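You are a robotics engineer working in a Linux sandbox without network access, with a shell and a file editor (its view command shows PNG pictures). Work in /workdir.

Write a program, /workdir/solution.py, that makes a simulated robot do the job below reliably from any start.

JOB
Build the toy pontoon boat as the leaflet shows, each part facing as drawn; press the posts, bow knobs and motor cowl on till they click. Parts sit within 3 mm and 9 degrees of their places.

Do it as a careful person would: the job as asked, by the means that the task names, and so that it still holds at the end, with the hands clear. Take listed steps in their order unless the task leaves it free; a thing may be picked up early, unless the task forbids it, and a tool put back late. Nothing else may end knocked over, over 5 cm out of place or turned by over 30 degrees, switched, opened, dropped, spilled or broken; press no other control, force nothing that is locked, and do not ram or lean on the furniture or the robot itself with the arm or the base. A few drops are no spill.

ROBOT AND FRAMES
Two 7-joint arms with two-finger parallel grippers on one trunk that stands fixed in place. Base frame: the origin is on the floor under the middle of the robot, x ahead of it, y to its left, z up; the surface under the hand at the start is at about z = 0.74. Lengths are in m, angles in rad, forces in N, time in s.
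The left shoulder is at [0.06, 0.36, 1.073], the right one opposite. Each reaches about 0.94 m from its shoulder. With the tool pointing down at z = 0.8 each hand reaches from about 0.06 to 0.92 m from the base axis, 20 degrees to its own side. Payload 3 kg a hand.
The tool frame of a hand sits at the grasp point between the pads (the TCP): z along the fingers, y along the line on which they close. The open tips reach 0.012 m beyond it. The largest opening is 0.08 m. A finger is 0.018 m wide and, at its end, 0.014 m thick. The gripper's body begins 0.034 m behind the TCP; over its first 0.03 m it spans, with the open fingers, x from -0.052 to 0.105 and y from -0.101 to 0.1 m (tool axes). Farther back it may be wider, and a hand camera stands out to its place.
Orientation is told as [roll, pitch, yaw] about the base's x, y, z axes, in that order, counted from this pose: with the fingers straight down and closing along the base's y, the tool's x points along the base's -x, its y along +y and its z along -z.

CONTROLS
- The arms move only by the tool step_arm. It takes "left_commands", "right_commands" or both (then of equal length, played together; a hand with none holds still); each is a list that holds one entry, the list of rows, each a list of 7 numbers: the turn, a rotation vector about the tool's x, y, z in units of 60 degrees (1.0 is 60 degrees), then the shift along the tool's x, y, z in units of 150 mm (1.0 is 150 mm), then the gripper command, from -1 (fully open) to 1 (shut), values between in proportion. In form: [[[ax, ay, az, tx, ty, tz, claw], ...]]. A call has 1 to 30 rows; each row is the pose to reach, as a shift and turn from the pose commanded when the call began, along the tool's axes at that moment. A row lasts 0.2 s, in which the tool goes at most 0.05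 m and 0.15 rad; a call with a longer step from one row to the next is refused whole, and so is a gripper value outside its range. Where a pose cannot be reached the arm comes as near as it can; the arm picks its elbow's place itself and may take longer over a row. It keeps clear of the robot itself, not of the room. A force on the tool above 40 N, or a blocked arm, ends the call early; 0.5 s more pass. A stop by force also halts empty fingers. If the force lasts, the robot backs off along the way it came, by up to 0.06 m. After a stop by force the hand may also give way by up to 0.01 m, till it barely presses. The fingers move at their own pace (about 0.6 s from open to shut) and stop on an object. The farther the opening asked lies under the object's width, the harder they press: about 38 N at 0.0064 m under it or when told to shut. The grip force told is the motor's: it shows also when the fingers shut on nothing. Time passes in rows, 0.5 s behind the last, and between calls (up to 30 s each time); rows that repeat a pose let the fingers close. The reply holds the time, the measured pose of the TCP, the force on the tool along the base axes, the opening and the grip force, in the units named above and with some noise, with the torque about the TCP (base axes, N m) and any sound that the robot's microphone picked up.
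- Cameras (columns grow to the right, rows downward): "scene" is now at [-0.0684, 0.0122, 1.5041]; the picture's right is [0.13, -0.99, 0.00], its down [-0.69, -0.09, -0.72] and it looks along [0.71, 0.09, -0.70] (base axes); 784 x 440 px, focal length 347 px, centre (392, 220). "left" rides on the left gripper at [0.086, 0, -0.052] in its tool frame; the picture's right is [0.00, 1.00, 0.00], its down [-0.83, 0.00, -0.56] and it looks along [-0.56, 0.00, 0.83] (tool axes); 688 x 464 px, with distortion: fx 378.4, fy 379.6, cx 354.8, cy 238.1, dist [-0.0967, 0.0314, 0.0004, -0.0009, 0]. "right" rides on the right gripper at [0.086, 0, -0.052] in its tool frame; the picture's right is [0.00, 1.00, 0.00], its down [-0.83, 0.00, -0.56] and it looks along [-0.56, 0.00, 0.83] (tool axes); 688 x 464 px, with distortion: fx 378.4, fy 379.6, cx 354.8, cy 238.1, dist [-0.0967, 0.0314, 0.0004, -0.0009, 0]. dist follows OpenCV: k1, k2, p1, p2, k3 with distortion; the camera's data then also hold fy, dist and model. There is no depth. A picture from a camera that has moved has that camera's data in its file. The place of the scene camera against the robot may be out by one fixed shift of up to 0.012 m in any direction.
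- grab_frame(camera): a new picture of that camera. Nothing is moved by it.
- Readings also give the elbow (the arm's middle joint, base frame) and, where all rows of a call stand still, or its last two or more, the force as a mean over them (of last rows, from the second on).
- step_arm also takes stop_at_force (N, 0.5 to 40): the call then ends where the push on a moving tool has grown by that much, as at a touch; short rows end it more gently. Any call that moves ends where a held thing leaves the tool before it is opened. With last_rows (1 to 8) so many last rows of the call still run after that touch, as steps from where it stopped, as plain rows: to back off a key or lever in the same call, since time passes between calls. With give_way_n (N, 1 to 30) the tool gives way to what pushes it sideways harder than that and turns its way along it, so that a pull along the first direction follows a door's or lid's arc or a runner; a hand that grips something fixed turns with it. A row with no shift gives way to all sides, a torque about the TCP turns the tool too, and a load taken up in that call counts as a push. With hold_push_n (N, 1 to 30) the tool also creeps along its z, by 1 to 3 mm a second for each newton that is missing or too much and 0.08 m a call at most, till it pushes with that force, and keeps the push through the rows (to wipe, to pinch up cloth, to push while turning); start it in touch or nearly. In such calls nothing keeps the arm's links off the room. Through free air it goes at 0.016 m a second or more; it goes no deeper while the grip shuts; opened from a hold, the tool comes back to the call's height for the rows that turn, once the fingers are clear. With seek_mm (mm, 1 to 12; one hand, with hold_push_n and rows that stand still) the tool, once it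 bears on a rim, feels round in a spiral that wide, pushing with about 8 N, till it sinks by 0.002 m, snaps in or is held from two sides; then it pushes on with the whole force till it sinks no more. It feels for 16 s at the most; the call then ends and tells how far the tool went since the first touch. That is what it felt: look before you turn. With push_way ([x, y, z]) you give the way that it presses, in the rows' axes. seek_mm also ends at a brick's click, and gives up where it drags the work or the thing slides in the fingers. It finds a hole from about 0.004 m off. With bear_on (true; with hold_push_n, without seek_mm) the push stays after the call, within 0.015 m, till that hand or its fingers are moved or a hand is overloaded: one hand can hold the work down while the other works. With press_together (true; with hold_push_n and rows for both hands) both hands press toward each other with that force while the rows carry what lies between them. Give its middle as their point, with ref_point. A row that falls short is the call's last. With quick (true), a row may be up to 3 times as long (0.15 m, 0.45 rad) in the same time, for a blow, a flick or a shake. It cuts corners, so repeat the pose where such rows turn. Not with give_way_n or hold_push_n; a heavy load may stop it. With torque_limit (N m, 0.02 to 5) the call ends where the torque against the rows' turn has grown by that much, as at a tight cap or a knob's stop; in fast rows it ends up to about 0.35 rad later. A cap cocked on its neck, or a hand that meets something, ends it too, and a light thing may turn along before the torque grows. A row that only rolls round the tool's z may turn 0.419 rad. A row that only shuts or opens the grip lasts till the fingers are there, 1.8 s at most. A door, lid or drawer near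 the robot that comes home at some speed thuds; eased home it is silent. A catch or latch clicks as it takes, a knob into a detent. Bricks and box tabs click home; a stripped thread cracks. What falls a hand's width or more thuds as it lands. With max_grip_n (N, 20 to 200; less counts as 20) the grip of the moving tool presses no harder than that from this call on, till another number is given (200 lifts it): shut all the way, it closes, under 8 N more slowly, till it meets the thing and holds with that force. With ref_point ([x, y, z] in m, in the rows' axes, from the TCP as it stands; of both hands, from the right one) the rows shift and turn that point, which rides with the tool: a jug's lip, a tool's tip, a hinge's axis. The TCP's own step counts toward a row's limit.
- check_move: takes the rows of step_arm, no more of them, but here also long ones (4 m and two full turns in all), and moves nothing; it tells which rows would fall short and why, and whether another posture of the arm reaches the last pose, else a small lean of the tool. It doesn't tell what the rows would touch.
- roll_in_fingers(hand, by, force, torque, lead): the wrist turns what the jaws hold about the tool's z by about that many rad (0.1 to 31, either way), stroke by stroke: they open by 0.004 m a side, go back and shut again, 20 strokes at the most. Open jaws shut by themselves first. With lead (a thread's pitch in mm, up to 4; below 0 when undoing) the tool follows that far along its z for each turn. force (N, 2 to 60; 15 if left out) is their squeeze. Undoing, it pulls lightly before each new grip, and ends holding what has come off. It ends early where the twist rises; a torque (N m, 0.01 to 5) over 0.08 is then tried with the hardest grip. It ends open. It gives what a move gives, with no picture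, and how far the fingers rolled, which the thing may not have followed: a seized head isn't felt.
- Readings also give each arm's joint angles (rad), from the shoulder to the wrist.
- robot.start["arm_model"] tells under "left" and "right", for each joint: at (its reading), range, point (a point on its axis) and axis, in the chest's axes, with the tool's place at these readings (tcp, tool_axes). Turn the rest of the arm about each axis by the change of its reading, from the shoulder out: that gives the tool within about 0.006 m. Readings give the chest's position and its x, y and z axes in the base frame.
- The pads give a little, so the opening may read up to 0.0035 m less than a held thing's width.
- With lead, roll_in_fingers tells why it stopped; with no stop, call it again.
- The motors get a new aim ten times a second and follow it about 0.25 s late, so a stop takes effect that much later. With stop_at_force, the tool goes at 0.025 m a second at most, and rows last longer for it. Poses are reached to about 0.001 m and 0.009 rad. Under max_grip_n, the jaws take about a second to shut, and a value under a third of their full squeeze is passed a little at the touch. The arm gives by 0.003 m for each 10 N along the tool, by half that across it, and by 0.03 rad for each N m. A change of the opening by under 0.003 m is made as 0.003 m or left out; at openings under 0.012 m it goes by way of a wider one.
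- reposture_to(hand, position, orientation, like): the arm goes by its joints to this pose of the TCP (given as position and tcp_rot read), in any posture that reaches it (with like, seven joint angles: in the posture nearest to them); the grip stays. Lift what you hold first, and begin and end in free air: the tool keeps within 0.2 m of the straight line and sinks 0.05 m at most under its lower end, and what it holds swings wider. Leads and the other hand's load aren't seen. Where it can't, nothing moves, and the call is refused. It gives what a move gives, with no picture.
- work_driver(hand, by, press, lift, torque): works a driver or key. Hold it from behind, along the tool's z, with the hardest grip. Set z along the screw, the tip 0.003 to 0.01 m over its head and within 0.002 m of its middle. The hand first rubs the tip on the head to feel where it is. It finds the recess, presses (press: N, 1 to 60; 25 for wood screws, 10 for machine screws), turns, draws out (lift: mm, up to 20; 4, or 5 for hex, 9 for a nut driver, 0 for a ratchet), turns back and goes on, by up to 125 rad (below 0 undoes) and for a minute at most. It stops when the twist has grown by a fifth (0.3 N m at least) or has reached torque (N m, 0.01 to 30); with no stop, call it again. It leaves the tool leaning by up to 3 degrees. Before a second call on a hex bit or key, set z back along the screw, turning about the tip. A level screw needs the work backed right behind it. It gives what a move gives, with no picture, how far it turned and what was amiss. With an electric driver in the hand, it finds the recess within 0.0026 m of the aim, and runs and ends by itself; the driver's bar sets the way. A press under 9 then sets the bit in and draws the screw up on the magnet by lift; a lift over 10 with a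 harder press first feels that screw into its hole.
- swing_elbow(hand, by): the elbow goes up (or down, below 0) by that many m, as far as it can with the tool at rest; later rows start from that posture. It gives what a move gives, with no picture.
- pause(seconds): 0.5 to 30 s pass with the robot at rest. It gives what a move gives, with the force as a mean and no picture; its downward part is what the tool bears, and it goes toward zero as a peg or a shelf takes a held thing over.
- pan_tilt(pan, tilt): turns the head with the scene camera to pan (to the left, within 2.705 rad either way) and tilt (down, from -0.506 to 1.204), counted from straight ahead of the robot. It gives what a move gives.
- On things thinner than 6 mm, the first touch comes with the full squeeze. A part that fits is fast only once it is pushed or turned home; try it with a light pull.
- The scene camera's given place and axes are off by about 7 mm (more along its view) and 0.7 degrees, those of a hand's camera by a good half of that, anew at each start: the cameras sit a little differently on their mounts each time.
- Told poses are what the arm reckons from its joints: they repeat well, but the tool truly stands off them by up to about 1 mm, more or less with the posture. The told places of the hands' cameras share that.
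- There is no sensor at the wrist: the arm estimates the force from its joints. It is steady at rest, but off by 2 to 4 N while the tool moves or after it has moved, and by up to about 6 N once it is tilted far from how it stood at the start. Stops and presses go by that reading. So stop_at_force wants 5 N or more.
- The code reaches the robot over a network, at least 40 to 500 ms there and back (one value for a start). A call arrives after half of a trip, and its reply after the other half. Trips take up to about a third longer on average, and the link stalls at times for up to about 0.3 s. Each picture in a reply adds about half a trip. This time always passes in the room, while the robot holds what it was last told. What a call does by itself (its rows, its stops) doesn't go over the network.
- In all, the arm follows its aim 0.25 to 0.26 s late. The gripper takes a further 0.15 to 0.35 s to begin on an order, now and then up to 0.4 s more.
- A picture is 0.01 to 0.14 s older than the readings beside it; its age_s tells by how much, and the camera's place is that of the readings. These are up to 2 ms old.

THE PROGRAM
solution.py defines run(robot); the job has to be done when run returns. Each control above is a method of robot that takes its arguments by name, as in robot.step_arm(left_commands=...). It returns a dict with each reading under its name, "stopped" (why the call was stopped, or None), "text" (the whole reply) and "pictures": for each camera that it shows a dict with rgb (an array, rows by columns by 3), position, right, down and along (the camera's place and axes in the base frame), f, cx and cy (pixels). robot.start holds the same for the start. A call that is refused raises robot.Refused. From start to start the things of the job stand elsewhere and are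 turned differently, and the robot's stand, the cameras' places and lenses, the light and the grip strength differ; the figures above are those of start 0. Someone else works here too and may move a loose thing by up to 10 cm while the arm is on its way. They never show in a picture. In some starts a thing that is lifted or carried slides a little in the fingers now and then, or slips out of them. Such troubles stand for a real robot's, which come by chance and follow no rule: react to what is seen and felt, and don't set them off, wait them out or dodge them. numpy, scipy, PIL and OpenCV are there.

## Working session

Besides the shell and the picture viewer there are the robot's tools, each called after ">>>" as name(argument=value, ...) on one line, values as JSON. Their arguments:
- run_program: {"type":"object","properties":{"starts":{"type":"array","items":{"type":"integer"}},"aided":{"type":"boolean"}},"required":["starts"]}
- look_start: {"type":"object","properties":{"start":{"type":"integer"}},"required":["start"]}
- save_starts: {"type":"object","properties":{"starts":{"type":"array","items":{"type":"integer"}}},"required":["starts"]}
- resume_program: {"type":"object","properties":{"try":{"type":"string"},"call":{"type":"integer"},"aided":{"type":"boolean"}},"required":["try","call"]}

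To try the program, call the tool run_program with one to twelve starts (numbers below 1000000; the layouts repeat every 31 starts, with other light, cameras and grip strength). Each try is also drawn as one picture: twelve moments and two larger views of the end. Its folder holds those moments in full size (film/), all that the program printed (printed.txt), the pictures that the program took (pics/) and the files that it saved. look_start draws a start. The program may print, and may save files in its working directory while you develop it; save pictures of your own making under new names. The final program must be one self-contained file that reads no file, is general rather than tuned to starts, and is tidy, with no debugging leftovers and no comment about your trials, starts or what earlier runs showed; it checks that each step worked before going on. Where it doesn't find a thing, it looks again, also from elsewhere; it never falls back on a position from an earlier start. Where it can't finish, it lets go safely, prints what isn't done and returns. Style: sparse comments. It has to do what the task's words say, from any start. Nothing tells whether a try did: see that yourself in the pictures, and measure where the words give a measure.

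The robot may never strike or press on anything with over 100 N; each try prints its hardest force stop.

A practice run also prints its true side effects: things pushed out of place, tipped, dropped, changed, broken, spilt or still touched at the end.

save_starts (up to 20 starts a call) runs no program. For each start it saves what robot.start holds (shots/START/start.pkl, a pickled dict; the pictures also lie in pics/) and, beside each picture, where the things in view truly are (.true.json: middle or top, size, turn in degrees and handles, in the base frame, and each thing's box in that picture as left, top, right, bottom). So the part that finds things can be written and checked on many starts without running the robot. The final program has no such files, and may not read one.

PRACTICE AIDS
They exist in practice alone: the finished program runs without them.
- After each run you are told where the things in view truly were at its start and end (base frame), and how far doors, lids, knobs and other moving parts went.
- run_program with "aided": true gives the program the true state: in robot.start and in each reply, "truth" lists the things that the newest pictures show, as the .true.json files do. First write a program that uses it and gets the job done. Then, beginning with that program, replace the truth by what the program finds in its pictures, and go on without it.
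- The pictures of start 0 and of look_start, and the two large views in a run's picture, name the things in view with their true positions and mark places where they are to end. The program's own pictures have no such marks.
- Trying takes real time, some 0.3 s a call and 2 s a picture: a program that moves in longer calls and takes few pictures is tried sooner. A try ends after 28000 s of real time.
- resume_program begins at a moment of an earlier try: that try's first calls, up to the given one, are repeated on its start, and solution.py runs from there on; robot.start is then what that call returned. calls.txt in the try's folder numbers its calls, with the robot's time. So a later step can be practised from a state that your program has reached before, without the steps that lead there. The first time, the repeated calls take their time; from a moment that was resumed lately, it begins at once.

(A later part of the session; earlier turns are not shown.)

View /workdir/runs/014_start0/film.png

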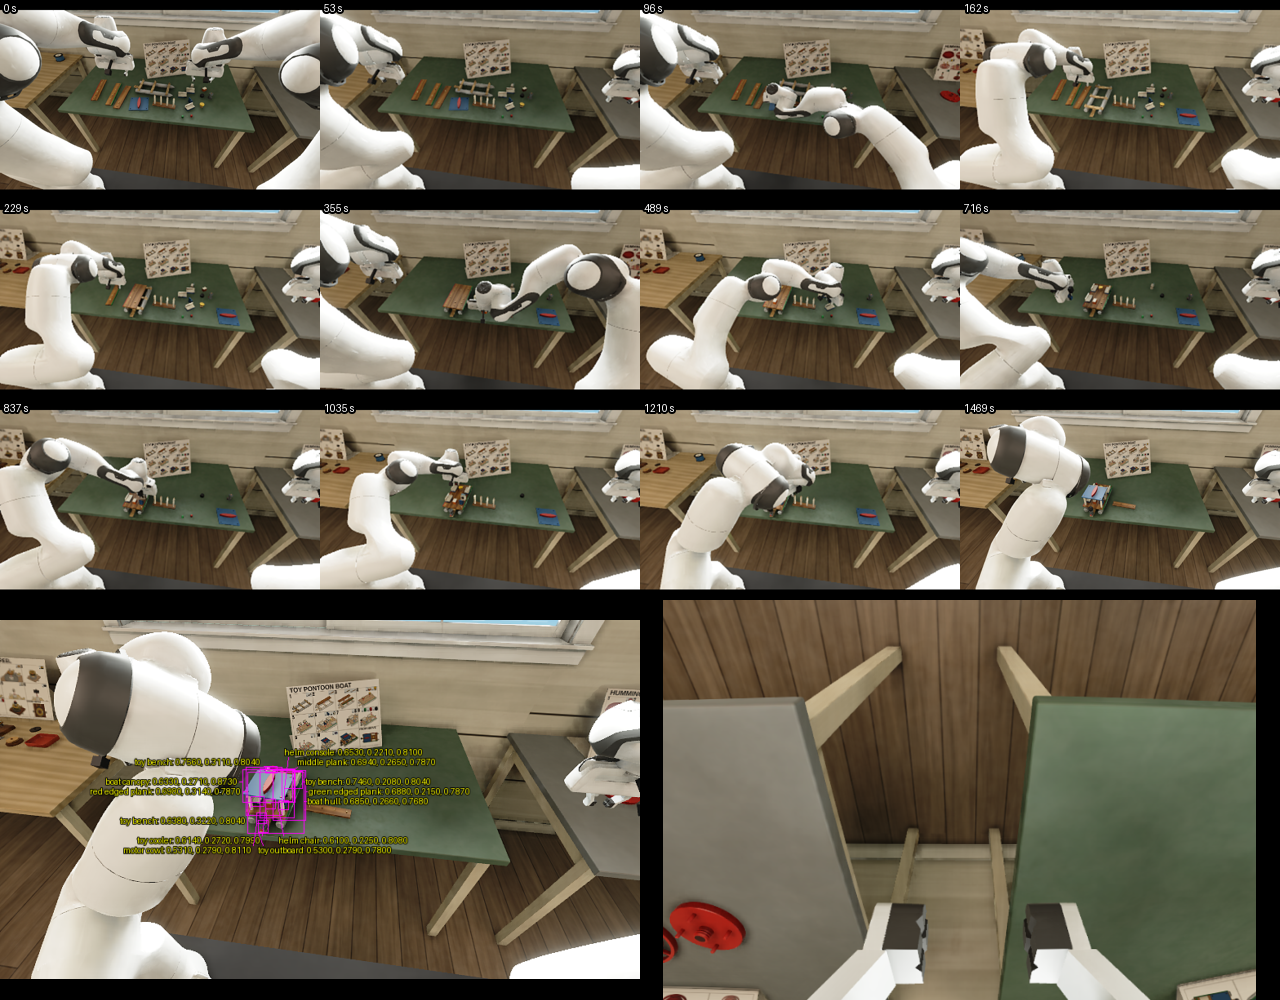

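```bash
cd /workdir && ls && wc -l src/*.py dev/*.py
```

```text
__pycache__
build.sh
dev
pics
runs
shots
solution.py
src
start0
tmp
   126 src/10_geom.py
   161 src/20_models.py
   393 src/30_vision.py
   129 src/40_arm.py
   123 src/50_world.py
   136 src/55_plan.py
   403 src/60_job.py
    55 dev/base.py
    33 dev/col.py
    15 dev/col2.py
     9 dev/edit.py
    16 dev/ex1.py
    14 dev/ex2.py
    21 dev/ex3.py
    24 dev/ex4.py
    32 dev/ex5.py
    12 dev/ex6.py
    74 dev/hooks.py
    47 dev/lib.py
    11 dev/m1.py
    18 dev/m2.py
    14 dev/m3.py
    81 dev/measure.py
    63 dev/pmodels.py
     6 dev/show.py
    17 dev/t_duel.py
     5 dev/t_fing.py
     9 dev/t_leaf.py
    19 dev/t_plan.py
    19 dev/t_search.py
    26 dev/t_surv.py
    18 dev/t_verd.py
    16 dev/t_yard.py
  2145 total
```

```bash
cd /workdir && cat src/00* src/10_geom.py src/20_models.py 2>/dev/null
```

```text
"""Builds the toy pontoon boat.

The left arm brings the hull within its reach and mounts the parts in the leaflet's order;
the right arm passes it the parts that lie too far off. All things are located by fitting
solid models to the hand cameras' pictures. Model sizes are in mm, all else in m and rad.
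"""
import itertools
from collections import namedtuple
from functools import cached_property

import cv2
import numpy as np
from scipy.spatial import ConvexHull, KDTree
from scipy.spatial.transform import Rotation

X, Y, Z = np.eye(3)
DEG = np.pi / 180


# ---------------------------------------------------------------- poses and solids

def pose(place=(0, 0, 0), turn=(0, 0, 0)):
    T = np.eye(4)
    T[:3, :3] = cv2.Rodrigues(np.array(turn, float))[0]
    T[:3, 3] = place
    return T


def inverse(T):
    out = np.eye(4)
    out[:3, :3] = T[:3, :3].T
    out[:3, 3] = -T[:3, :3].T @ T[:3, 3]
    return out


def apply(T, points):
    return points @ T[:3, :3].T + T[:3, 3]


def shifted(T, by):
    out = T.copy()
    out[:3, 3] += by
    return out


def turned(T, turn):
    """T turned about its own origin; the turn is given along the outer axes."""
    out = T.copy()
    out[:3, :3] = pose(turn=turn)[:3, :3] @ T[:3, :3]
    return out


def turn_of(T):
    return Rotation.from_matrix(T[:3, :3]).as_rotvec()


def yaw_of(T):
    return np.arctan2(T[1, 0] - T[0, 1], T[0, 0] + T[1, 1])


def apart(a, b):
    """Distance and angle between two poses."""
    return np.linalg.norm(a[:3, 3] - b[:3, 3]), np.linalg.norm(turn_of(inverse(a) @ b))


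def wrap(angle, period=2 * np.pi):
    return (angle + period / 2) % period - period / 2


def unit(v):
    return v / np.maximum(np.linalg.norm(v, axis=-1, keepdims=True), 1e-12)


class Solid:
    """A convex lump of one paint."""

    def __init__(self, corners, paint):
        self.corners = np.array(corners, float) / 1000
        self.paint = paint
        hull = ConvexHull(self.corners)
        self.planes, face = np.unique(hull.equations.round(9), axis=0, return_inverse=True)
        self.facets, self.facet_face = hull.simplices, face.ravel()
        i, k = np.nonzero(self.facet_face[:, None] < self.facet_face[hull.neighbors])
        self.edges = np.column_stack([hull.simplices[i, (k + 1) % 3], hull.simplices[i, (k + 2) % 3]])
        self.sides = np.column_stack([self.facet_face[i], self.facet_face[hull.neighbors[i, k]]])
        self.low, self.high, self.volume = self.corners.min(0), self.corners.max(0), hull.volume


def box(xs, ys, zs, paint, rounding=0):
    if not rounding:
        return Solid(list(itertools.product(xs, ys, zs)), paint)
    spans = np.sort([xs, ys, zs], axis=1)
    middle, half = spans.mean(1), (spans[:, 1] - spans[:, 0]) / 2 - rounding
    arc = unit(np.array([v for v in itertools.product((0, 1), repeat=3) if any(v)], float))
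    signs = np.array(list(itertools.product((-1, 1), repeat=3)))
    return Solid((middle + signs[:, None] * (half + rounding * arc)).reshape(-1, 3), paint)


def lathe(profile, paint, at=(0, 0), axis=2, sides=24):
    """A round solid; profile lists (radius, height along the axis)."""
    angles = np.arange(sides) * 2 * np.pi / sides
    ring = [(at[0] + r * np.cos(a), at[1] + r * np.sin(a), h) for r, h in profile for a in angles]
    return Solid(np.roll(ring, axis + 1, axis=1), paint)


def cast(solids, origin, rays):
    """Per ray: distance to the first hit, index of the solid that is hit (or -1), normal there."""
    depth = np.full(len(rays), np.inf)
    which = np.full(len(rays), -1)
    normal = np.zeros_like(rays)
    per_ray = 1 / np.where(np.abs(rays) < 1e-12, 1e-12, rays)
    for index, solid in enumerate(solids):
        a, b = (solid.low - origin) * per_ray, (solid.high - origin) * per_ray
        enter = np.minimum(a, b).max(1)
        near = np.flatnonzero((enter <= np.maximum(a, b).min(1)) & (enter < depth))
        if not len(near):
            continue
        slope = rays[near] @ solid.planes[:, :3].T
        slope[slope == 0] = 1e-12
        t = -(solid.planes[:, :3] @ origin + solid.planes[:, 3]) / slope
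        inward = np.where(slope < 0, t, -np.inf)
        enter = inward.max(1)
        hit = (enter <= np.where(slope > 0, t, np.inf).min(1)) & (enter > 0) & (enter < depth[near])
        depth[near[hit]], which[near[hit]] = enter[hit], index
        normal[near[hit]] = solid.planes[inward[hit].argmax(1), :3]
    return depth, which, normal


# ---------------------------------------------------------------- the parts

# Against the table's colour: log brightness of a lit top, log red/green, log blue/green.
PAINTS = {
    "table": (0, 0, 0), "white": (0.59, 0.18, 0.09), "paper": (0.6, 0.17, 0.11), "silver": (0.47, 0.15, 0.15),
    "grey": (0.15, 0.11, 0.16), "black": (-0.55, 0.1, 0.13), "hole": (-1.1, 0.1, 0), "pale": (0.29, 0.27, -0.1),
    "wood": (0.13, 0.4, -0.28), "orange": (-0.05, 0.76, -0.68), "yellow": (0.35, 0.28, -0.72),
    "red": (-0.11, 1.07, 0.09), "green": (-0.03, -0.58, -0.35), "blue": (0, -0.32, 0.47),
    "navy": (-0.15, -0.29, 0.46), "sky": (0.44, 0, 0.22)}


class Kind:
    """The model of a part. It looks the same again after a turn by `period` about its z."""

    def __init__(self, name, solids, period=2 * np.pi):
        self.name, self.solids, self.period = name, solids, period
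        self.paints = np.array([list(PAINTS).index(solid.paint) for solid in solids])
        self.corners = np.vstack([solid.corners for solid in solids])
        self.edge_ends = np.vstack([solid.corners[solid.edges] for solid in solids])
        self.edge_planes = np.vstack([solid.planes[solid.sides] for solid in solids])
        self.low, self.high = self.corners.min(0), self.corners.max(0)
        self.middle = (self.low + self.high) / 2
        self.radius = np.linalg.norm(self.corners - self.middle, axis=1).max()

    @cached_property
    def skin(self):
        """Points strewn over the outside, more densely on rare paints, with their normals and paints."""
        random = np.random.default_rng(0)
        facets = np.vstack([solid.corners[solid.facets] for solid in self.solids])
        normals = np.vstack([solid.planes[solid.facet_face, :3] for solid in self.solids])
        paints = np.repeat(self.paints, [len(solid.facets) for solid in self.solids])
        areas = np.linalg.norm(np.cross(facets[:, 1] - facets[:, 0], facets[:, 2] - facets[:, 0]), axis=1) / 2
        odds = areas / np.sqrt(np.bincount(paints, areas)[paints])
        picks = random.choice(len(odds), int(np.clip(areas.sum() / 0.003 ** 2, 800, 8000)), p=odds / odds.sum())
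        points = np.einsum("ij,ijk->ik", random.dirichlet((1, 1, 1), len(picks)), facets[picks])
        above = points + 0.0002 * normals[picks]
        bare = np.all([(above @ solid.planes[:, :3].T + solid.planes[:, 3]).max(1) > 0 for solid in self.solids], 0)
        return points[bare], normals[picks][bare], paints[picks][bare]

    def grounded(self, turn):
        """A turned pose, lifted so that the lowest corner is at z = 0."""
        return shifted(turn, -apply(turn, self.corners)[:, 2].min() * Z)

    @cached_property
    def rests(self):
        """The poses in which it lies still on a level top, each with the tilt from which it falls back there."""
        weight = np.average([(solid.low + solid.high) / 2 for solid in self.solids], 0,
                            [solid.volume for solid in self.solids])
        found = {}
        for level in (X, Y) if self.period else (X,):
            outline = ConvexHull((self.corners - weight) @ np.array([level, Z]).T)
            for ends, (out, up, offset) in zip(outline.points[outline.simplices], outline.equations):
                foot = outline.points[outline.points @ (out, up) + offset > -0.001] @ (-up, out)
                tipping = np.arctan2(min(-foot.min(), foot.max()), -offset)
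                if np.prod(ends @ (-up, out)) < 0 and tipping > 9 * DEG and (out > -0.01 or self.period > np.pi):
                    turn = pose(turn=np.arctan2(out, -up) * np.cross(Z, level))
                    found.setdefault(tuple((3 * turn[2]).round()), (self.grounded(turn), tipping))
        return list(found.values())


class Thing:
    def __init__(self, kind, place=None):
        self.kind, self.base, self.pose = kind, kind, place
        self.stand, self.lost, self.fallen = None, False, False

    @property
    def middle(self):
        return apply(self.pose, self.kind.middle)

    @property
    def upright(self):
        return self.pose[2, 2] > 0.97


class Stack(Thing):
    """Parts that sit on one another and move as one. Each piece is a kind and its pose in the stack."""

    def __init__(self, name, pieces, period=2 * np.pi):
        super().__init__(pieces[0][0])
        self.name = name
        self.arrange(pieces, period)

    def arrange(self, pieces, period=2 * np.pi):
        self.pieces = pieces
        self.kind = Kind(self.name, [Solid(1000 * apply(seat, solid.corners), solid.paint)
                                     for kind, seat in pieces for solid in kind.solids], period)

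    def members(self):
        return [Thing(kind, self.pose @ seat) for kind, seat in self.pieces]


def both(half):
    return -half, half


def pin(x, y, foot, top):
    return lathe([(3, foot), (3, top - 1.2), (2.2, top)], "pale", (x, y), sides=16)


def stud(x, y, foot, top):
    return box((x - 3.9, x + 3.9), (y - 3.9, y + 3.9), (foot, top), "pale")


def hole(x, y, z, radius=3.5):
    return lathe([(radius, z - 0.02), (radius, z + 0.02)], "hole", (x, y), sides=16)


def side_plank(side, paint):
    return [box(both(130), (-24.5 * side, 19.5 * side), (0, 8.8), "wood"),
            box(both(130), (19.5 * side, 24.5 * side), (0, 8.8), paint),
            *[hole(x, 8 * side, 8.8) for x in BEAMS], *[pin(x, 2 * side, 8.8, 17.8) for x in (38, 78)]]


def knob(paint):
    return [lathe([(7.4, 0), (7.4, 13.5), (6.4, 15.4), (4, 17)], paint)]


BEAMS = (-113, -7, 113)
HULL = Kind("hull", [
    *[lathe([(14, -143), (16, -141), (16, 122), (12, 142.4), (2, 161.7)], "silver", (y, 16), axis=0)
      for y in both(52)],
    *[box((x - 9, x + 9), both(70), (29, 38), "pale") for x in BEAMS],
    *[pin(x, y, 38, 56.2) for x in BEAMS for y in both(58)], *[pin(x, 0, 38, 47.2) for x in both(113)],
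    box((-177, -107), both(12), (6.7, 12), "pale"), box((-119, -107), both(12), (12, 29), "pale"),
    stud(-163, 0, 12, 21)])
MIDDLE_PLANK = Kind("middle plank", [
    box(both(130), both(24.5), (0, 8.8), "wood"), hole(-113, 0, 8.8), hole(113, 0, 8.8),
    pin(58, 0, 8.8, 17.8), stud(-80, 0, 8.8, 17.8)])
RED_PLANK = Kind("red edged plank", side_plank(1, "red") + [pin(x, 2, 8.8, 17.8) for x in (-80, -40)])
GREEN_PLANK = Kind("green edged plank", side_plank(-1, "green") + [stud(x, 2, 8.8, 17.8) for x in (-79, -34)])
COOLER = Kind("cooler", [
    box(both(15.9), both(10.8), (0, 20.2), "orange"), box(both(16.5), both(11.5), (20.2, 25), "white", 1.5)], np.pi)
TABLE = Kind("toy table", [
    lathe([(11, 0), (11, 10)], "wood"), lathe([(4.5, 10), (4.5, 24)], "wood"),
    lathe([(16, 24), (16, 32.1), (15, 33.1)], "yellow")], 0)
BENCH = Kind("bench", [
    box(both(32.3), both(16.3), (0, 10.9), "navy"), box(both(33), both(17), (10.9, 17.3), "white", 2),
    box(both(33), (8, 17), (17.3, 34.3), "white", 3)])
CHAIR = Kind("helm chair", [
    box(both(11.9), both(12.9), (0, 19), "navy", 0.7), box((-12, -5), both(13), (19, 42.1), "navy", 3)])
CONSOLE = Kind("helm console", [
    box(both(11), both(16), (0, 30), "white"), box(both(11), both(16), (20, 36.1), "white", 2),
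    box((6.2, 8.9), both(15.7), (36.1, 45.7), "sky"), lathe([(9, -14), (9, -11)], "black", (0, 27), axis=0)])
OUTBOARD = Kind("outboard", [
    box(both(13), both(11), (0, 12.4), "grey"), box(both(8.8), both(5.5), (12.4, 39), "grey"),
    lathe([(15, 39), (15, 47)], "grey"), pin(0, 0, 47, 56),
    lathe([(5.5, -15.3), (5.5, -13)], "red", (0, 8), axis=0, sides=8)])
COWL = Kind("motor cowl", [lathe([(15.4, 0), (15.4, 16.5), (12.8, 21.1), (8, 24)], "black")], 0)
RED_KNOB = Kind("red bow knob", knob("red"), 0)
GREEN_KNOB = Kind("green bow knob", knob("green"), 0)
POST = Kind("post", [lathe([(6.6, 0), (6.6, 75.3)], "white"), pin(0, 0, 75.3, 84.3)], 0)
CANOPY = Kind("canopy", [
    box(both(66), both(70), (0, 5.8), "blue"), *[hole(x, y, 5.8, 3.65) for x in both(53) for y in both(58)],
    Solid([(56.7 * t, side * (12 - 11 * t * t), z) for t in np.linspace(-1, 1, 11) for side in both(1)
           for z in (5.8, 20.4)], "red")], np.pi)
RACK = Kind("post rack", [box(both(85), both(20), (0, 8), "wood")], np.pi)
RACK_SEATS = [pose((x / 1000, 0, 0.008)) for x in (-69, -23, 23, 69)]
LEAFLET = Kind("leaflet", [Solid([(0.364 * up + back, y, up) for up in (0, 285) for y in both(212) for back in (0, 3)],
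                                 "paper")])
```

```bash
cd /workdir && cat src/30_vision.py
```

```text
# ---------------------------------------------------------------- seeing

MOUNT = np.array([[0, -0.827, -0.5622, 0.086], [1, 0, 0, 0], [0, -0.5622, 0.827, -0.052], [0, 0, 0, 1]])
MOUNT[:3, :3] = Rotation.from_matrix(MOUNT[:3, :3]).as_matrix()
TO_TONES = np.array([[1 / 3, 1, 0], [1 / 3, -1, -1], [1 / 3, 0, 1]], np.float32)
TONES = np.array(list(PAINTS.values()), np.float32)
COLOURS = np.exp(TONES @ np.linalg.inv(TO_TONES))
UNKNOWN = 0.4
LEVEL = 0.74
ON_TABLE = (0.02, 0.02, 0, 0, 0, 0.3)


def fingers(opening, margin):
    """The outline of the two fingers, as they hide things from the hand's camera."""
    inner = 500 * opening

    def piece(side, *levels):
        return Solid([(x, side * (inner + y), z) for z, half, near, far in levels
                      for x in both(half + margin) for y in (near - margin, far + margin)], "black")
    pad, knee, root = (-9, 9, 0, 16), (-25, 11, 12, 28), (-45, 12, 12, 40)
    return Kind("fingers", [piece(side, *levels) for side in both(1)
                            for levels in (((12 + margin, 9, 0, 14), pad), (pad, knee), (knee, root))])


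def likeness(tones):
    """How well each colour agrees with each paint, from 0 to 1; the paints go along the first axis."""
    light, red, blue = np.moveaxis(tones, -1, 0)
    misfits = []
    for top, a, b in TONES.tolist():
        depth = (a * a + b * b) ** 0.5
        u, v = (a / depth, b / depth) if depth else (1.0, 0.0)
        along, across = 0.035 + 0.2 * depth, 0.035 + 0.07 * depth
        glare = np.maximum(np.maximum(light - top - 0.15, top - 0.8 - light), 0) / 0.15
        misfits.append(glare ** 2 + ((red * u + blue * v - depth) / along) ** 2 + ((red * v - blue * u) / across) ** 2)
    misfits = np.array(misfits)
    likes = np.exp((np.minimum(misfits.min(0), 9) - misfits) / 4)
    likes[list(PAINTS).index("hole")] = np.clip(-0.5 - 4 * light, 0, 1)
    return likes


class Camera:
    """What is learnt about a hand's camera: how it sits off its told place."""

    def __init__(self):
        self.error, self.calibrated, self.traces = np.eye(4), False, []

    @property
    def freedom(self):
        return ON_TABLE if self.calibrated else (0.02, 0.02, 0.005, 0.01, 0.01, 0.3)

    def calibrate(self, traces):
        """Fits the mount's error and the things' places to these traces and to the earlier ones that still hold."""
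        traces = self.traces = traces + [trace for trace in self.traces if len(trace.weight) and
                                         np.median(np.abs(trace.misses())) < 20]
        things = list(dict.fromkeys(trace.thing for trace in traces))
        for thing in things:
            thing.pose = pose((*thing.pose[:2, 3], LEVEL), yaw_of(thing.pose) * Z)
        spread = np.array([0.005] * 3 + [0.01] * 3 + [0.02, 0.02, 0.3] * len(things))
        moved = np.zeros(len(spread))
        for scale in (30, 15, 8, 4, 2, 1, 0.6, 0.6):
            normal, right = np.eye(len(spread)), moved.copy()
            for trace in traces:
                slopes, first = np.zeros((len(trace.weight), len(spread))), 6 + 3 * things.index(trace.thing)
                slopes[:, :6] = -trace.slopes(trace.view.pose)
                slopes[:, first:first + 3] = trace.slopes(pose(trace.thing.pose[:3, 3]))[:, [0, 1, 5]]
                weighted = (slopes * spread).T * trace.trust(scale)
                normal += weighted @ (slopes * spread)
                right += weighted @ trace.misses()
            step = -np.linalg.solve(normal, right)
            moved += step
            step *= spread
            self.error = self.error @ pose(step[:3], step[3:6])
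            for thing, (x, y, yaw) in zip(things, step[6:].reshape(-1, 3)):
                thing.pose = turned(shifted(thing.pose, (x, y, 0)), yaw * Z)


class View:
    """An undistorted picture, with its colours taken against the table's."""

    def __init__(self, picture, camera, opening):
        self.camera = camera
        self.focal = np.array([picture["f"], picture.get("fy", picture["f"])])
        self.centre = np.array([picture["cx"], picture["cy"]])
        self.size = np.array(picture["rgb"].shape[1::-1])
        self.told = pose(picture["position"])
        self.told[:3, :3] = Rotation.from_matrix(np.transpose([picture[k] for k in ("right", "down", "along")])).as_matrix()
        self.tool = self.told @ inverse(MOUNT)
        self.fingers = Thing(fingers(opening, 1 if camera.calibrated else 7), self.tool)
        lens = np.vstack([np.column_stack([np.diag(self.focal), self.centre]), Z])
        maps = cv2.initUndistortRectifyMap(lens, np.array(picture.get("dist", [0.0] * 5)), None, lens,
                                           tuple(self.size.tolist()), cv2.CV_32FC1)
        rgb = cv2.remap(picture["rgb"].astype(np.float32), *maps, cv2.INTER_CUBIC, borderMode=cv2.BORDER_REPLICATE)
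        rgb = np.maximum(rgb, 0) + 12
        logs = np.log(cv2.blur(rgb, (4, 4))[::4, ::4]).reshape(-1, 3)
        hues = (logs @ TO_TONES)[:, 1:]
        table = np.array([-0.15, -0.15])
        for spread in (0.13, 0.06, 0.04):
            alike = np.linalg.norm(hues - table, axis=1)
            alike = alike <= max(spread, np.percentile(alike, 2))
            table = np.median(hues[alike], 0)
        self.rgb = rgb / np.exp(np.median(logs[alike], 0))
        self.tones = np.log(cv2.GaussianBlur(self.rgb, (0, 0), 0.7)) @ TO_TONES

    @property
    def pose(self):
        return self.told @ self.camera.error

    @cached_property
    def paint_maps(self):
        return np.array([cv2.GaussianBlur(layer, (0, 0), 1.2) for layer in likeness(self.tones)])

    def project(self, points):
        seen = apply(inverse(self.pose), points)
        return seen[..., :2] / np.maximum(seen[..., 2:], 0.005) * self.focal + self.centre

    def inside(self, pixels, border=4):
        return ((pixels > border) & (pixels < self.size - 1 - border)).all(-1)

    def render(self, scene, pixels):
        """Per pixel: depth, index of the thing (-1 for the table), paint, and how far its face looks up."""
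        rays = np.column_stack([(pixels - self.centre) / self.focal, np.ones(len(pixels))])
        depth, up = np.full(len(rays), np.inf), np.ones(len(rays))
        owner, paint = np.full(len(rays), -1), np.zeros(len(rays), int)
        for index, thing in enumerate(scene):
            local = inverse(thing.pose) @ self.pose
            ways = rays @ local[:3, :3].T
            aside = np.linalg.norm(np.cross(unit(ways), thing.kind.middle - local[:3, 3]), axis=1)
            near = np.flatnonzero(aside < thing.kind.radius)
            if len(near):
                reach, which, normal = cast(thing.kind.solids, local[:3, 3], ways[near])
                first = reach < depth[near]
                hit = near[first]
                depth[hit], owner[hit], paint[hit] = reach[first], index, thing.kind.paints[which[first]]
                up[hit] = normal[first] @ thing.pose[2, :3]
        return depth, owner, paint, up

    def compare(self, scene, pixels):
        """Per pixel: index of the thing, its paint, and how well the picture agrees with that."""
        _, owner, paint, _ = self.render(scene, pixels)
        columns, rows = pixels.round().astype(int).T
        return owner, paint, likeness(self.tones[rows, columns])[paint, np.arange(len(paint))]

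    def unexplained(self, things):
        """The paint maps, made non-committal at the border and where these things or the fingers are."""
        mask = np.zeros(self.size[::-1], np.uint8)
        for thing in [self.fingers, *things]:
            for solid in thing.kind.solids:
                corners = apply(thing.pose, solid.corners)
                if apply(inverse(self.pose), corners)[:, 2].max() > 0.005:
                    cv2.fillConvexPoly(mask, cv2.convexHull(self.project(corners).round().astype(np.int32)), 1)
        mask[[0, -1]] = mask[:, [0, -1]] = 1
        return np.where(cv2.dilate(mask, np.ones((5, 5))), np.float32(UNKNOWN), self.paint_maps)

    def read(self, maps, paints, points):
        columns, rows = np.moveaxis(np.clip(self.project(points) + 0.5, 0, self.size - 1).astype(int), -1, 0)
        return maps[paints, rows, columns]


class Trace:
    """Points on a thing's visible edges, paired with the edges that a view shows within `reach` of them."""

    def __init__(self, view, thing, scene, reach):
        self.view, self.thing = view, thing
        kind, eye = thing.kind, apply(inverse(thing.pose), view.pose[:3, 3])
        front = kind.edge_planes @ np.append(eye, 1) > 0
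        up = kind.edge_planes[..., :3] @ thing.pose[2, :3]
        ends = kind.edge_ends[(front[:, 0] != front[:, 1]) | (front[:, 0] & (np.ptp(up, axis=1) > 0.8))]
        runs, sight = ends[:, 1] - ends[:, 0], ends.mean(1) - eye
        lengths = np.linalg.norm(np.cross(runs, sight), axis=1) / (sight ** 2).sum(1) * view.focal[0]
        total = np.cumsum(lengths)
        at = np.arange(0, total[-1], 2)
        edge = np.searchsorted(total, at, "right")
        points = ends[edge, 1] - runs[edge] * ((total[edge] - at) / lengths[edge])[:, None]
        pixels = view.project(apply(thing.pose, points))
        chosen = np.flatnonzero(view.inside(pixels, 6))
        chosen = chosen[::len(chosen) // 1500 + 1]
        points, pixels = points[chosen], pixels[chosen]
        along = unit(view.project(apply(thing.pose, points + 1e-4 * unit(runs[edge[chosen]]))) - pixels)
        across = along[:, ::-1] * (1, -1)

        probes = np.vstack([pixels, pixels + 1.5 * across, pixels - 1.5 * across])
        depth, owner, paint, up = (a.reshape(3, -1) for a in view.render([view.fingers, thing, *scene], probes))
        colours = COLOURS[paint]
        distinct = np.linalg.norm(colours[1] - colours[2], axis=1)
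        distance = apply(inverse(view.pose) @ thing.pose, points)[:, 2]
        shown = (depth[0] > distance - 0.0004) & (owner != 0).all(0) & (distinct + 0.3 * abs(up[1] - up[2]) > 0.15)
        self.points, self.across, self.seen = points[shown], across[shown], pixels[shown]
        self.weight, self.plain, self.reach = np.zeros(shown.sum()), np.clip(distinct[shown] / 0.5, 0.3, 1), 2
        if shown.any():
            self.reach = max(2, round(reach * view.focal[0] / np.median(distance[shown])))
            self.match(along[shown], colours[1, shown], colours[2, shown])

    def match(self, along, ahead, behind):
        """Looks across each edge for the change between two colours, either of which may lie in shade."""
        offsets = np.arange(-self.reach - 1.5, self.reach + 1.6, 0.5)
        line = self.seen[:, None] + offsets[:, None] * self.across[:, None]
        profile = sum(cv2.remap(self.view.rgb, (line + k * along[:, None]).astype(np.float32), None,
                                cv2.INTER_LINEAR, borderMode=cv2.BORDER_REPLICATE) for k in (-0.7, 0, 0.7)) / 3
        contrasts = unit(np.array([ahead - 0.75 * behind, 0.75 * ahead - behind]))
        rise, offsets = np.einsum("nsc,knc->kns", profile[:, 4:] - profile[:, :-4], contrasts).max(0), offsets[3:-3]
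        before, here, after = rise[:, :-2], rise[:, 1:-1], rise[:, 2:]
        merit = np.where((here >= before) & (here > after), here * np.exp(-0.5 * (offsets / self.reach) ** 2), 0)
        best = np.arange(len(merit)), merit.argmax(1)
        nudge = 0.25 * (before - after)[best] / np.minimum((before - 2 * here + after)[best], -1e-6)
        self.seen = self.seen + (offsets[best[1]] + np.clip(nudge, -0.5, 0.5))[:, None] * self.across
        least = np.maximum(0.04, 0.07 * np.linalg.norm(ahead - behind, axis=1))
        self.weight = np.where(merit[best] > least, np.minimum(merit[best] / 0.22, self.plain ** 0.5) ** 2, 0)

    def pixels(self):
        return self.view.project(apply(self.thing.pose, self.points))

    def misses(self):
        return ((self.pixels() - self.seen) * self.across).sum(1)

    def hits(self):
        return (self.weight > 0) / (1 + (self.misses() / (0.6 * self.reach)) ** 4)

    def slopes(self, frame):
        """How the misses change as the thing shifts and turns along the axes of `frame`."""
        seen = apply(inverse(self.view.pose) @ self.thing.pose, self.points)
        pull = self.across * self.view.focal / seen[:, 2:]
        pull = np.column_stack([pull, -(pull * seen[:, :2]).sum(1) / seen[:, 2]])
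        to_frame = inverse(frame) @ self.view.pose
        pull = pull @ to_frame[:3, :3].T
        return np.hstack([pull, np.cross(apply(to_frame, seen), pull)])

    def trust(self, scale):
        return self.weight / (1 + (self.misses() / scale) ** 2)


def fit(views, thing, scene, freedom=ON_TABLE, reaches=(0.004, 0.002, 0.001), frame=None):
    """Moves a thing till its edges lie on those in the views.

    `freedom` tells how far it may be expected to shift and turn along the axes of `frame`.
    """
    frame = pose(thing.middle) if frame is None else frame
    freedom, moved, start = np.array(freedom), np.zeros(6), thing.pose
    if not thing.kind.period and abs(start[:3, 2] @ frame[:3, 2]) > 0.7:
        freedom[5] = 0
    for reach in reaches:
        traces = [Trace(view, thing, scene, reach) for view in views]
        slopes = np.vstack([trace.slopes(frame) for trace in traces]) * freedom
        for _ in range(4):
            trust = np.concatenate([trace.trust(trace.reach / 4) for trace in traces])
            weighted = slopes.T * trust / max(1, trust.sum() / 60)
            misses = np.concatenate([trace.misses() for trace in traces])
            moved -= np.linalg.solve(weighted @ slopes + np.eye(6), weighted @ misses + moved)
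            thing.pose = frame @ pose(*np.split(moved * freedom, 2)) @ inverse(frame) @ start


class Verdict:
    """How much of a thing a view should show, and how well its colours, edges and surroundings agree."""

    def __init__(self, view, thing, scene):
        points, normals, _ = (a[:1500] for a in thing.kind.skin)
        points = apply(thing.pose, points)
        facing = (unit(view.pose[:3, 3] - points) * (normals @ thing.pose[:3, :3].T)).sum(1)
        pixels, facing = view.project(points[facing > 0]), facing[facing > 0]
        inside = view.inside(pixels)
        owner, paint, agreement = view.compare([thing, view.fingers, *scene], pixels[inside])
        area = facing[inside] * (owner == 0)
        self.shown = area.sum() / facing.sum()
        self.enough = self.shown > min(0.4, 0.015 / thing.kind.radius)
        self.colour = self.worst_paint = self.edges = self.fringe = 0
        if self.shown > 0.03:
            self.colour = agreement @ area / area.sum()
            self.worst_paint = ((np.bincount(paint, agreement * area) + 2) / (np.bincount(paint, area) + 2)).min()
            trace = Trace(view, thing, scene, 0.001)
            self.edges = trace.hits() @ trace.plain / (trace.plain.sum() + 3)
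            beside = np.vstack([trace.seen + side * trace.across for side in both(3.5)])[::3]
            owner, _, agreement = view.compare([thing, view.fingers, *scene], beside[view.inside(beside)])
            outside = (owner < 0) | (owner > 1)
            self.fringe = (agreement[outside].sum() + 1) / (outside.sum() + 1)
        self.score = self.colour + self.edges + self.fringe / 2
        self.good = self.enough and self.edges > 0.5 and self.fringe > 0.4 and self.score > 1.75
        self.sure = self.good and self.worst_paint > 0.35


def evidence(view, thing, rival, scene):
    """How much better a view agrees with a thing than with its rival, in the edges and colours where they differ."""
    traces, total = [Trace(view, each, scene, 0.0007) for each in (thing, rival)], 0
    for sign, (own, other) in ((1, traces), (-1, traces[::-1])):
        alone = KDTree(other.pixels()).query(own.pixels())[0] > 3
        total += sign * (2 * own.hits() * np.sqrt(own.weight * own.plain) - own.plain)[alone].sum()
    corners = np.clip(view.project(apply(thing.pose, thing.kind.corners)), 5, view.size - 6)
    step = max(2, np.ptp(corners, axis=0).max() / 100)
    pixels = np.stack(np.meshgrid(*map(np.arange, corners.min(0), corners.max(0) + 1, (step, step))), -1).reshape(-1, 2)
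    own, other = (view.compare([each, view.fingers, *scene], pixels)[2] for each in (thing, rival))
    return total + (own - other).sum() * step / 8


def sketch(kind, rest):
    """Sample points of a kind at rest, with a fringe of bare table around its foot."""
    points, normals, paints = kind.skin
    points, normals = apply(rest, points), normals @ rest[:3, :3].T
    visible = np.flatnonzero(normals[:, 2] > -0.5)[:200]
    foot = points[points[:, 2] < points[:, 2].min() + 0.015, :2]
    ring = foot[ConvexHull(foot).vertices]
    runs = np.roll(ring, -1, 0) - ring
    total = np.cumsum(np.linalg.norm(runs, axis=1))
    at = (np.arange(60) * 0.618 % 1) * total[-1]
    side = np.searchsorted(total, at)
    outward = unit(runs[side, ::-1] * (1, -1))
    fringe = ring[side] + runs[side] - unit(runs[side]) * (total[side] - at)[:, None] + 0.005 * outward
    order = np.argsort(np.concatenate([np.linspace(0, 1, len(visible)), np.linspace(0, 1, 60)]))
    return (np.vstack([points[visible], np.column_stack([fringe, np.full(60, points[:, 2].min())])])[order],
            np.vstack([normals[visible], np.column_stack([outward, np.full(60, 0.3)])])[order],
            np.concatenate([paints[visible], np.zeros(60, int)])[order])


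def grid(near, within, step):
    span = np.arange(-within, within + step / 2, step)
    return np.array(np.meshgrid(span + near[0], span + near[1], 0)).reshape(3, -1).T


def rank(view, maps, samples, places, yaws):
    """The places and yaws at which sample points agree best with the paint maps, with their scores."""
    points, normals, paints = samples
    turns = Rotation.from_rotvec(yaws[:, None] * Z).as_matrix().transpose(0, 2, 1)
    sights = unit(view.pose[:3, 3] - places - points.mean(0) * Z)
    place, yaw = (a.ravel() for a in np.indices((len(places), len(yaws))))
    for count, keep in ((16, 20000), (60, 1500), (len(points), 400)):
        spots, faces, scores = points[:count] @ turns, normals[:count] @ turns, np.zeros(len(place))
        for part in np.array_split(np.arange(len(place)), len(place) * count // 500000 + 1):
            facing = np.maximum((faces[yaw[part]] * sights[place[part], None]).sum(2), 0)
            agreement = view.read(maps, paints[:count], places[place[part], None] + spots[yaw[part]])
            scores[part] = (agreement * facing).sum(1) / (facing.sum(1) + 0.02 * count)
        best = np.argsort(-scores)[:keep]
        place, yaw, scores = place[best], yaw[best], scores[best]
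    return list(zip(places[place], yaws[yaw], scores))


def guesses(view, maps, kind, rest, near, within):
    """A few poses, turned about z and shifted from `rest`, that agree with the paint maps."""
    rest = shifted(rest, -apply(rest, kind.middle) * (1, 1, 0))
    points, normals, paints = samples = sketch(kind, rest)
    step = np.clip(kind.radius / 8, 0.002, 0.005)
    places = grid(near, within, step)
    crown = Z * points[np.argmin(np.linalg.norm(points[:, :2], axis=1) + (normals[:, 2] < 0.3) + (paints == 0)), 2]
    places = places[view.read(maps, np.unique(kind.paints)[:, None], places + crown).max(0) > 0.6]
    period = kind.period if rest[2, 2] > 0.99 else 2 * np.pi
    yaws = np.linspace(0, period, max(1, int(period * kind.radius / step / 1.5)), endpoint=False)
    found, ranked = [], rank(view, maps, samples, places, yaws)
    for at, yaw, score in ranked:
        if score > max(0.5, 0.85 * ranked[0][2]) and len(found) < 4 and all(
                np.linalg.norm(at - other) > kind.radius / 3 or abs(wrap(yaw - turn, period or 1)) > 0.5
                for other, turn in found):
            found.append((at, yaw))
    return [pose(at, yaw * Z) @ rest for at, yaw in found]


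def best_of(view, kind, places, scene, margin=0):
    """Fits a kind from each of the places, and turned round from the best, which only a clear margin beats."""
    def fitted(place):
        thing = Thing(kind, place)
        fit([view], thing, scene, view.camera.freedom, (0.005, 0.003, 0.001))
        return thing

    def merit(thing):
        verdict = Verdict(view, thing, scene)
        return verdict.score + verdict.sure
    best, *rivals = sorted(map(fitted, places), key=merit, reverse=True)
    yaws = (np.pi, np.pi / 2, -np.pi / 2)[:1 if kind.radius > 0.035 else 3]
    rivals = rivals[:4] + [fitted(pose(best.middle, yaw * Z) @ shifted(best.pose, -best.middle))
                           for yaw in yaws if abs(yaw) < kind.period or not best.upright]
    for rival in rivals:
        if np.linalg.norm(rival.middle - best.middle) < kind.radius and evidence(view, best, rival, scene) < -margin:
            best = rival
    return best.pose, Verdict(view, best, scene)


def search(view, kind, rests, scene, near, within, shown):
    """The pose of a thing of this kind that the view shows apart from `scene`, or None."""
    maps = view.unexplained(scene)
    places = [place for rest in rests for place in guesses(view, maps, kind, rest, near, within)]
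    if not places:
        return None
    place, verdict = best_of(view, kind, places, scene)
    return place if verdict.sure and verdict.shown > shown else None


def search_leaflet(view):
    """The leaflet's pose, told by its lower part and the bare table before and beside it, or None."""
    count = np.arange(240)
    up, across, role = 0.08 * (count * 0.618 % 1) ** 2 + 0.004, 0.41 * (count * 0.755 % 1 - 0.5), count % 4
    points = np.column_stack([0.364 * up, np.where(role == 1, 0.221 * np.sign(across), across), LEVEL + up])
    points[role == 3] = points[role == 3] * Y + (-0.008, 0, LEVEL)
    samples = points, np.tile((-0.8, 0, 0.6), (240, 1)), np.where(role % 2, 0, LEAFLET.paints[0])
    places = grid((0.95, 0.05), 0.36, 0.008)
    at, yaw, score = rank(view, view.unexplained([]), samples, places, np.arange(-40, 41, 2) * DEG)[0]
    return pose(at + LEVEL * Z, yaw * Z) if score > 0.75 else None
```

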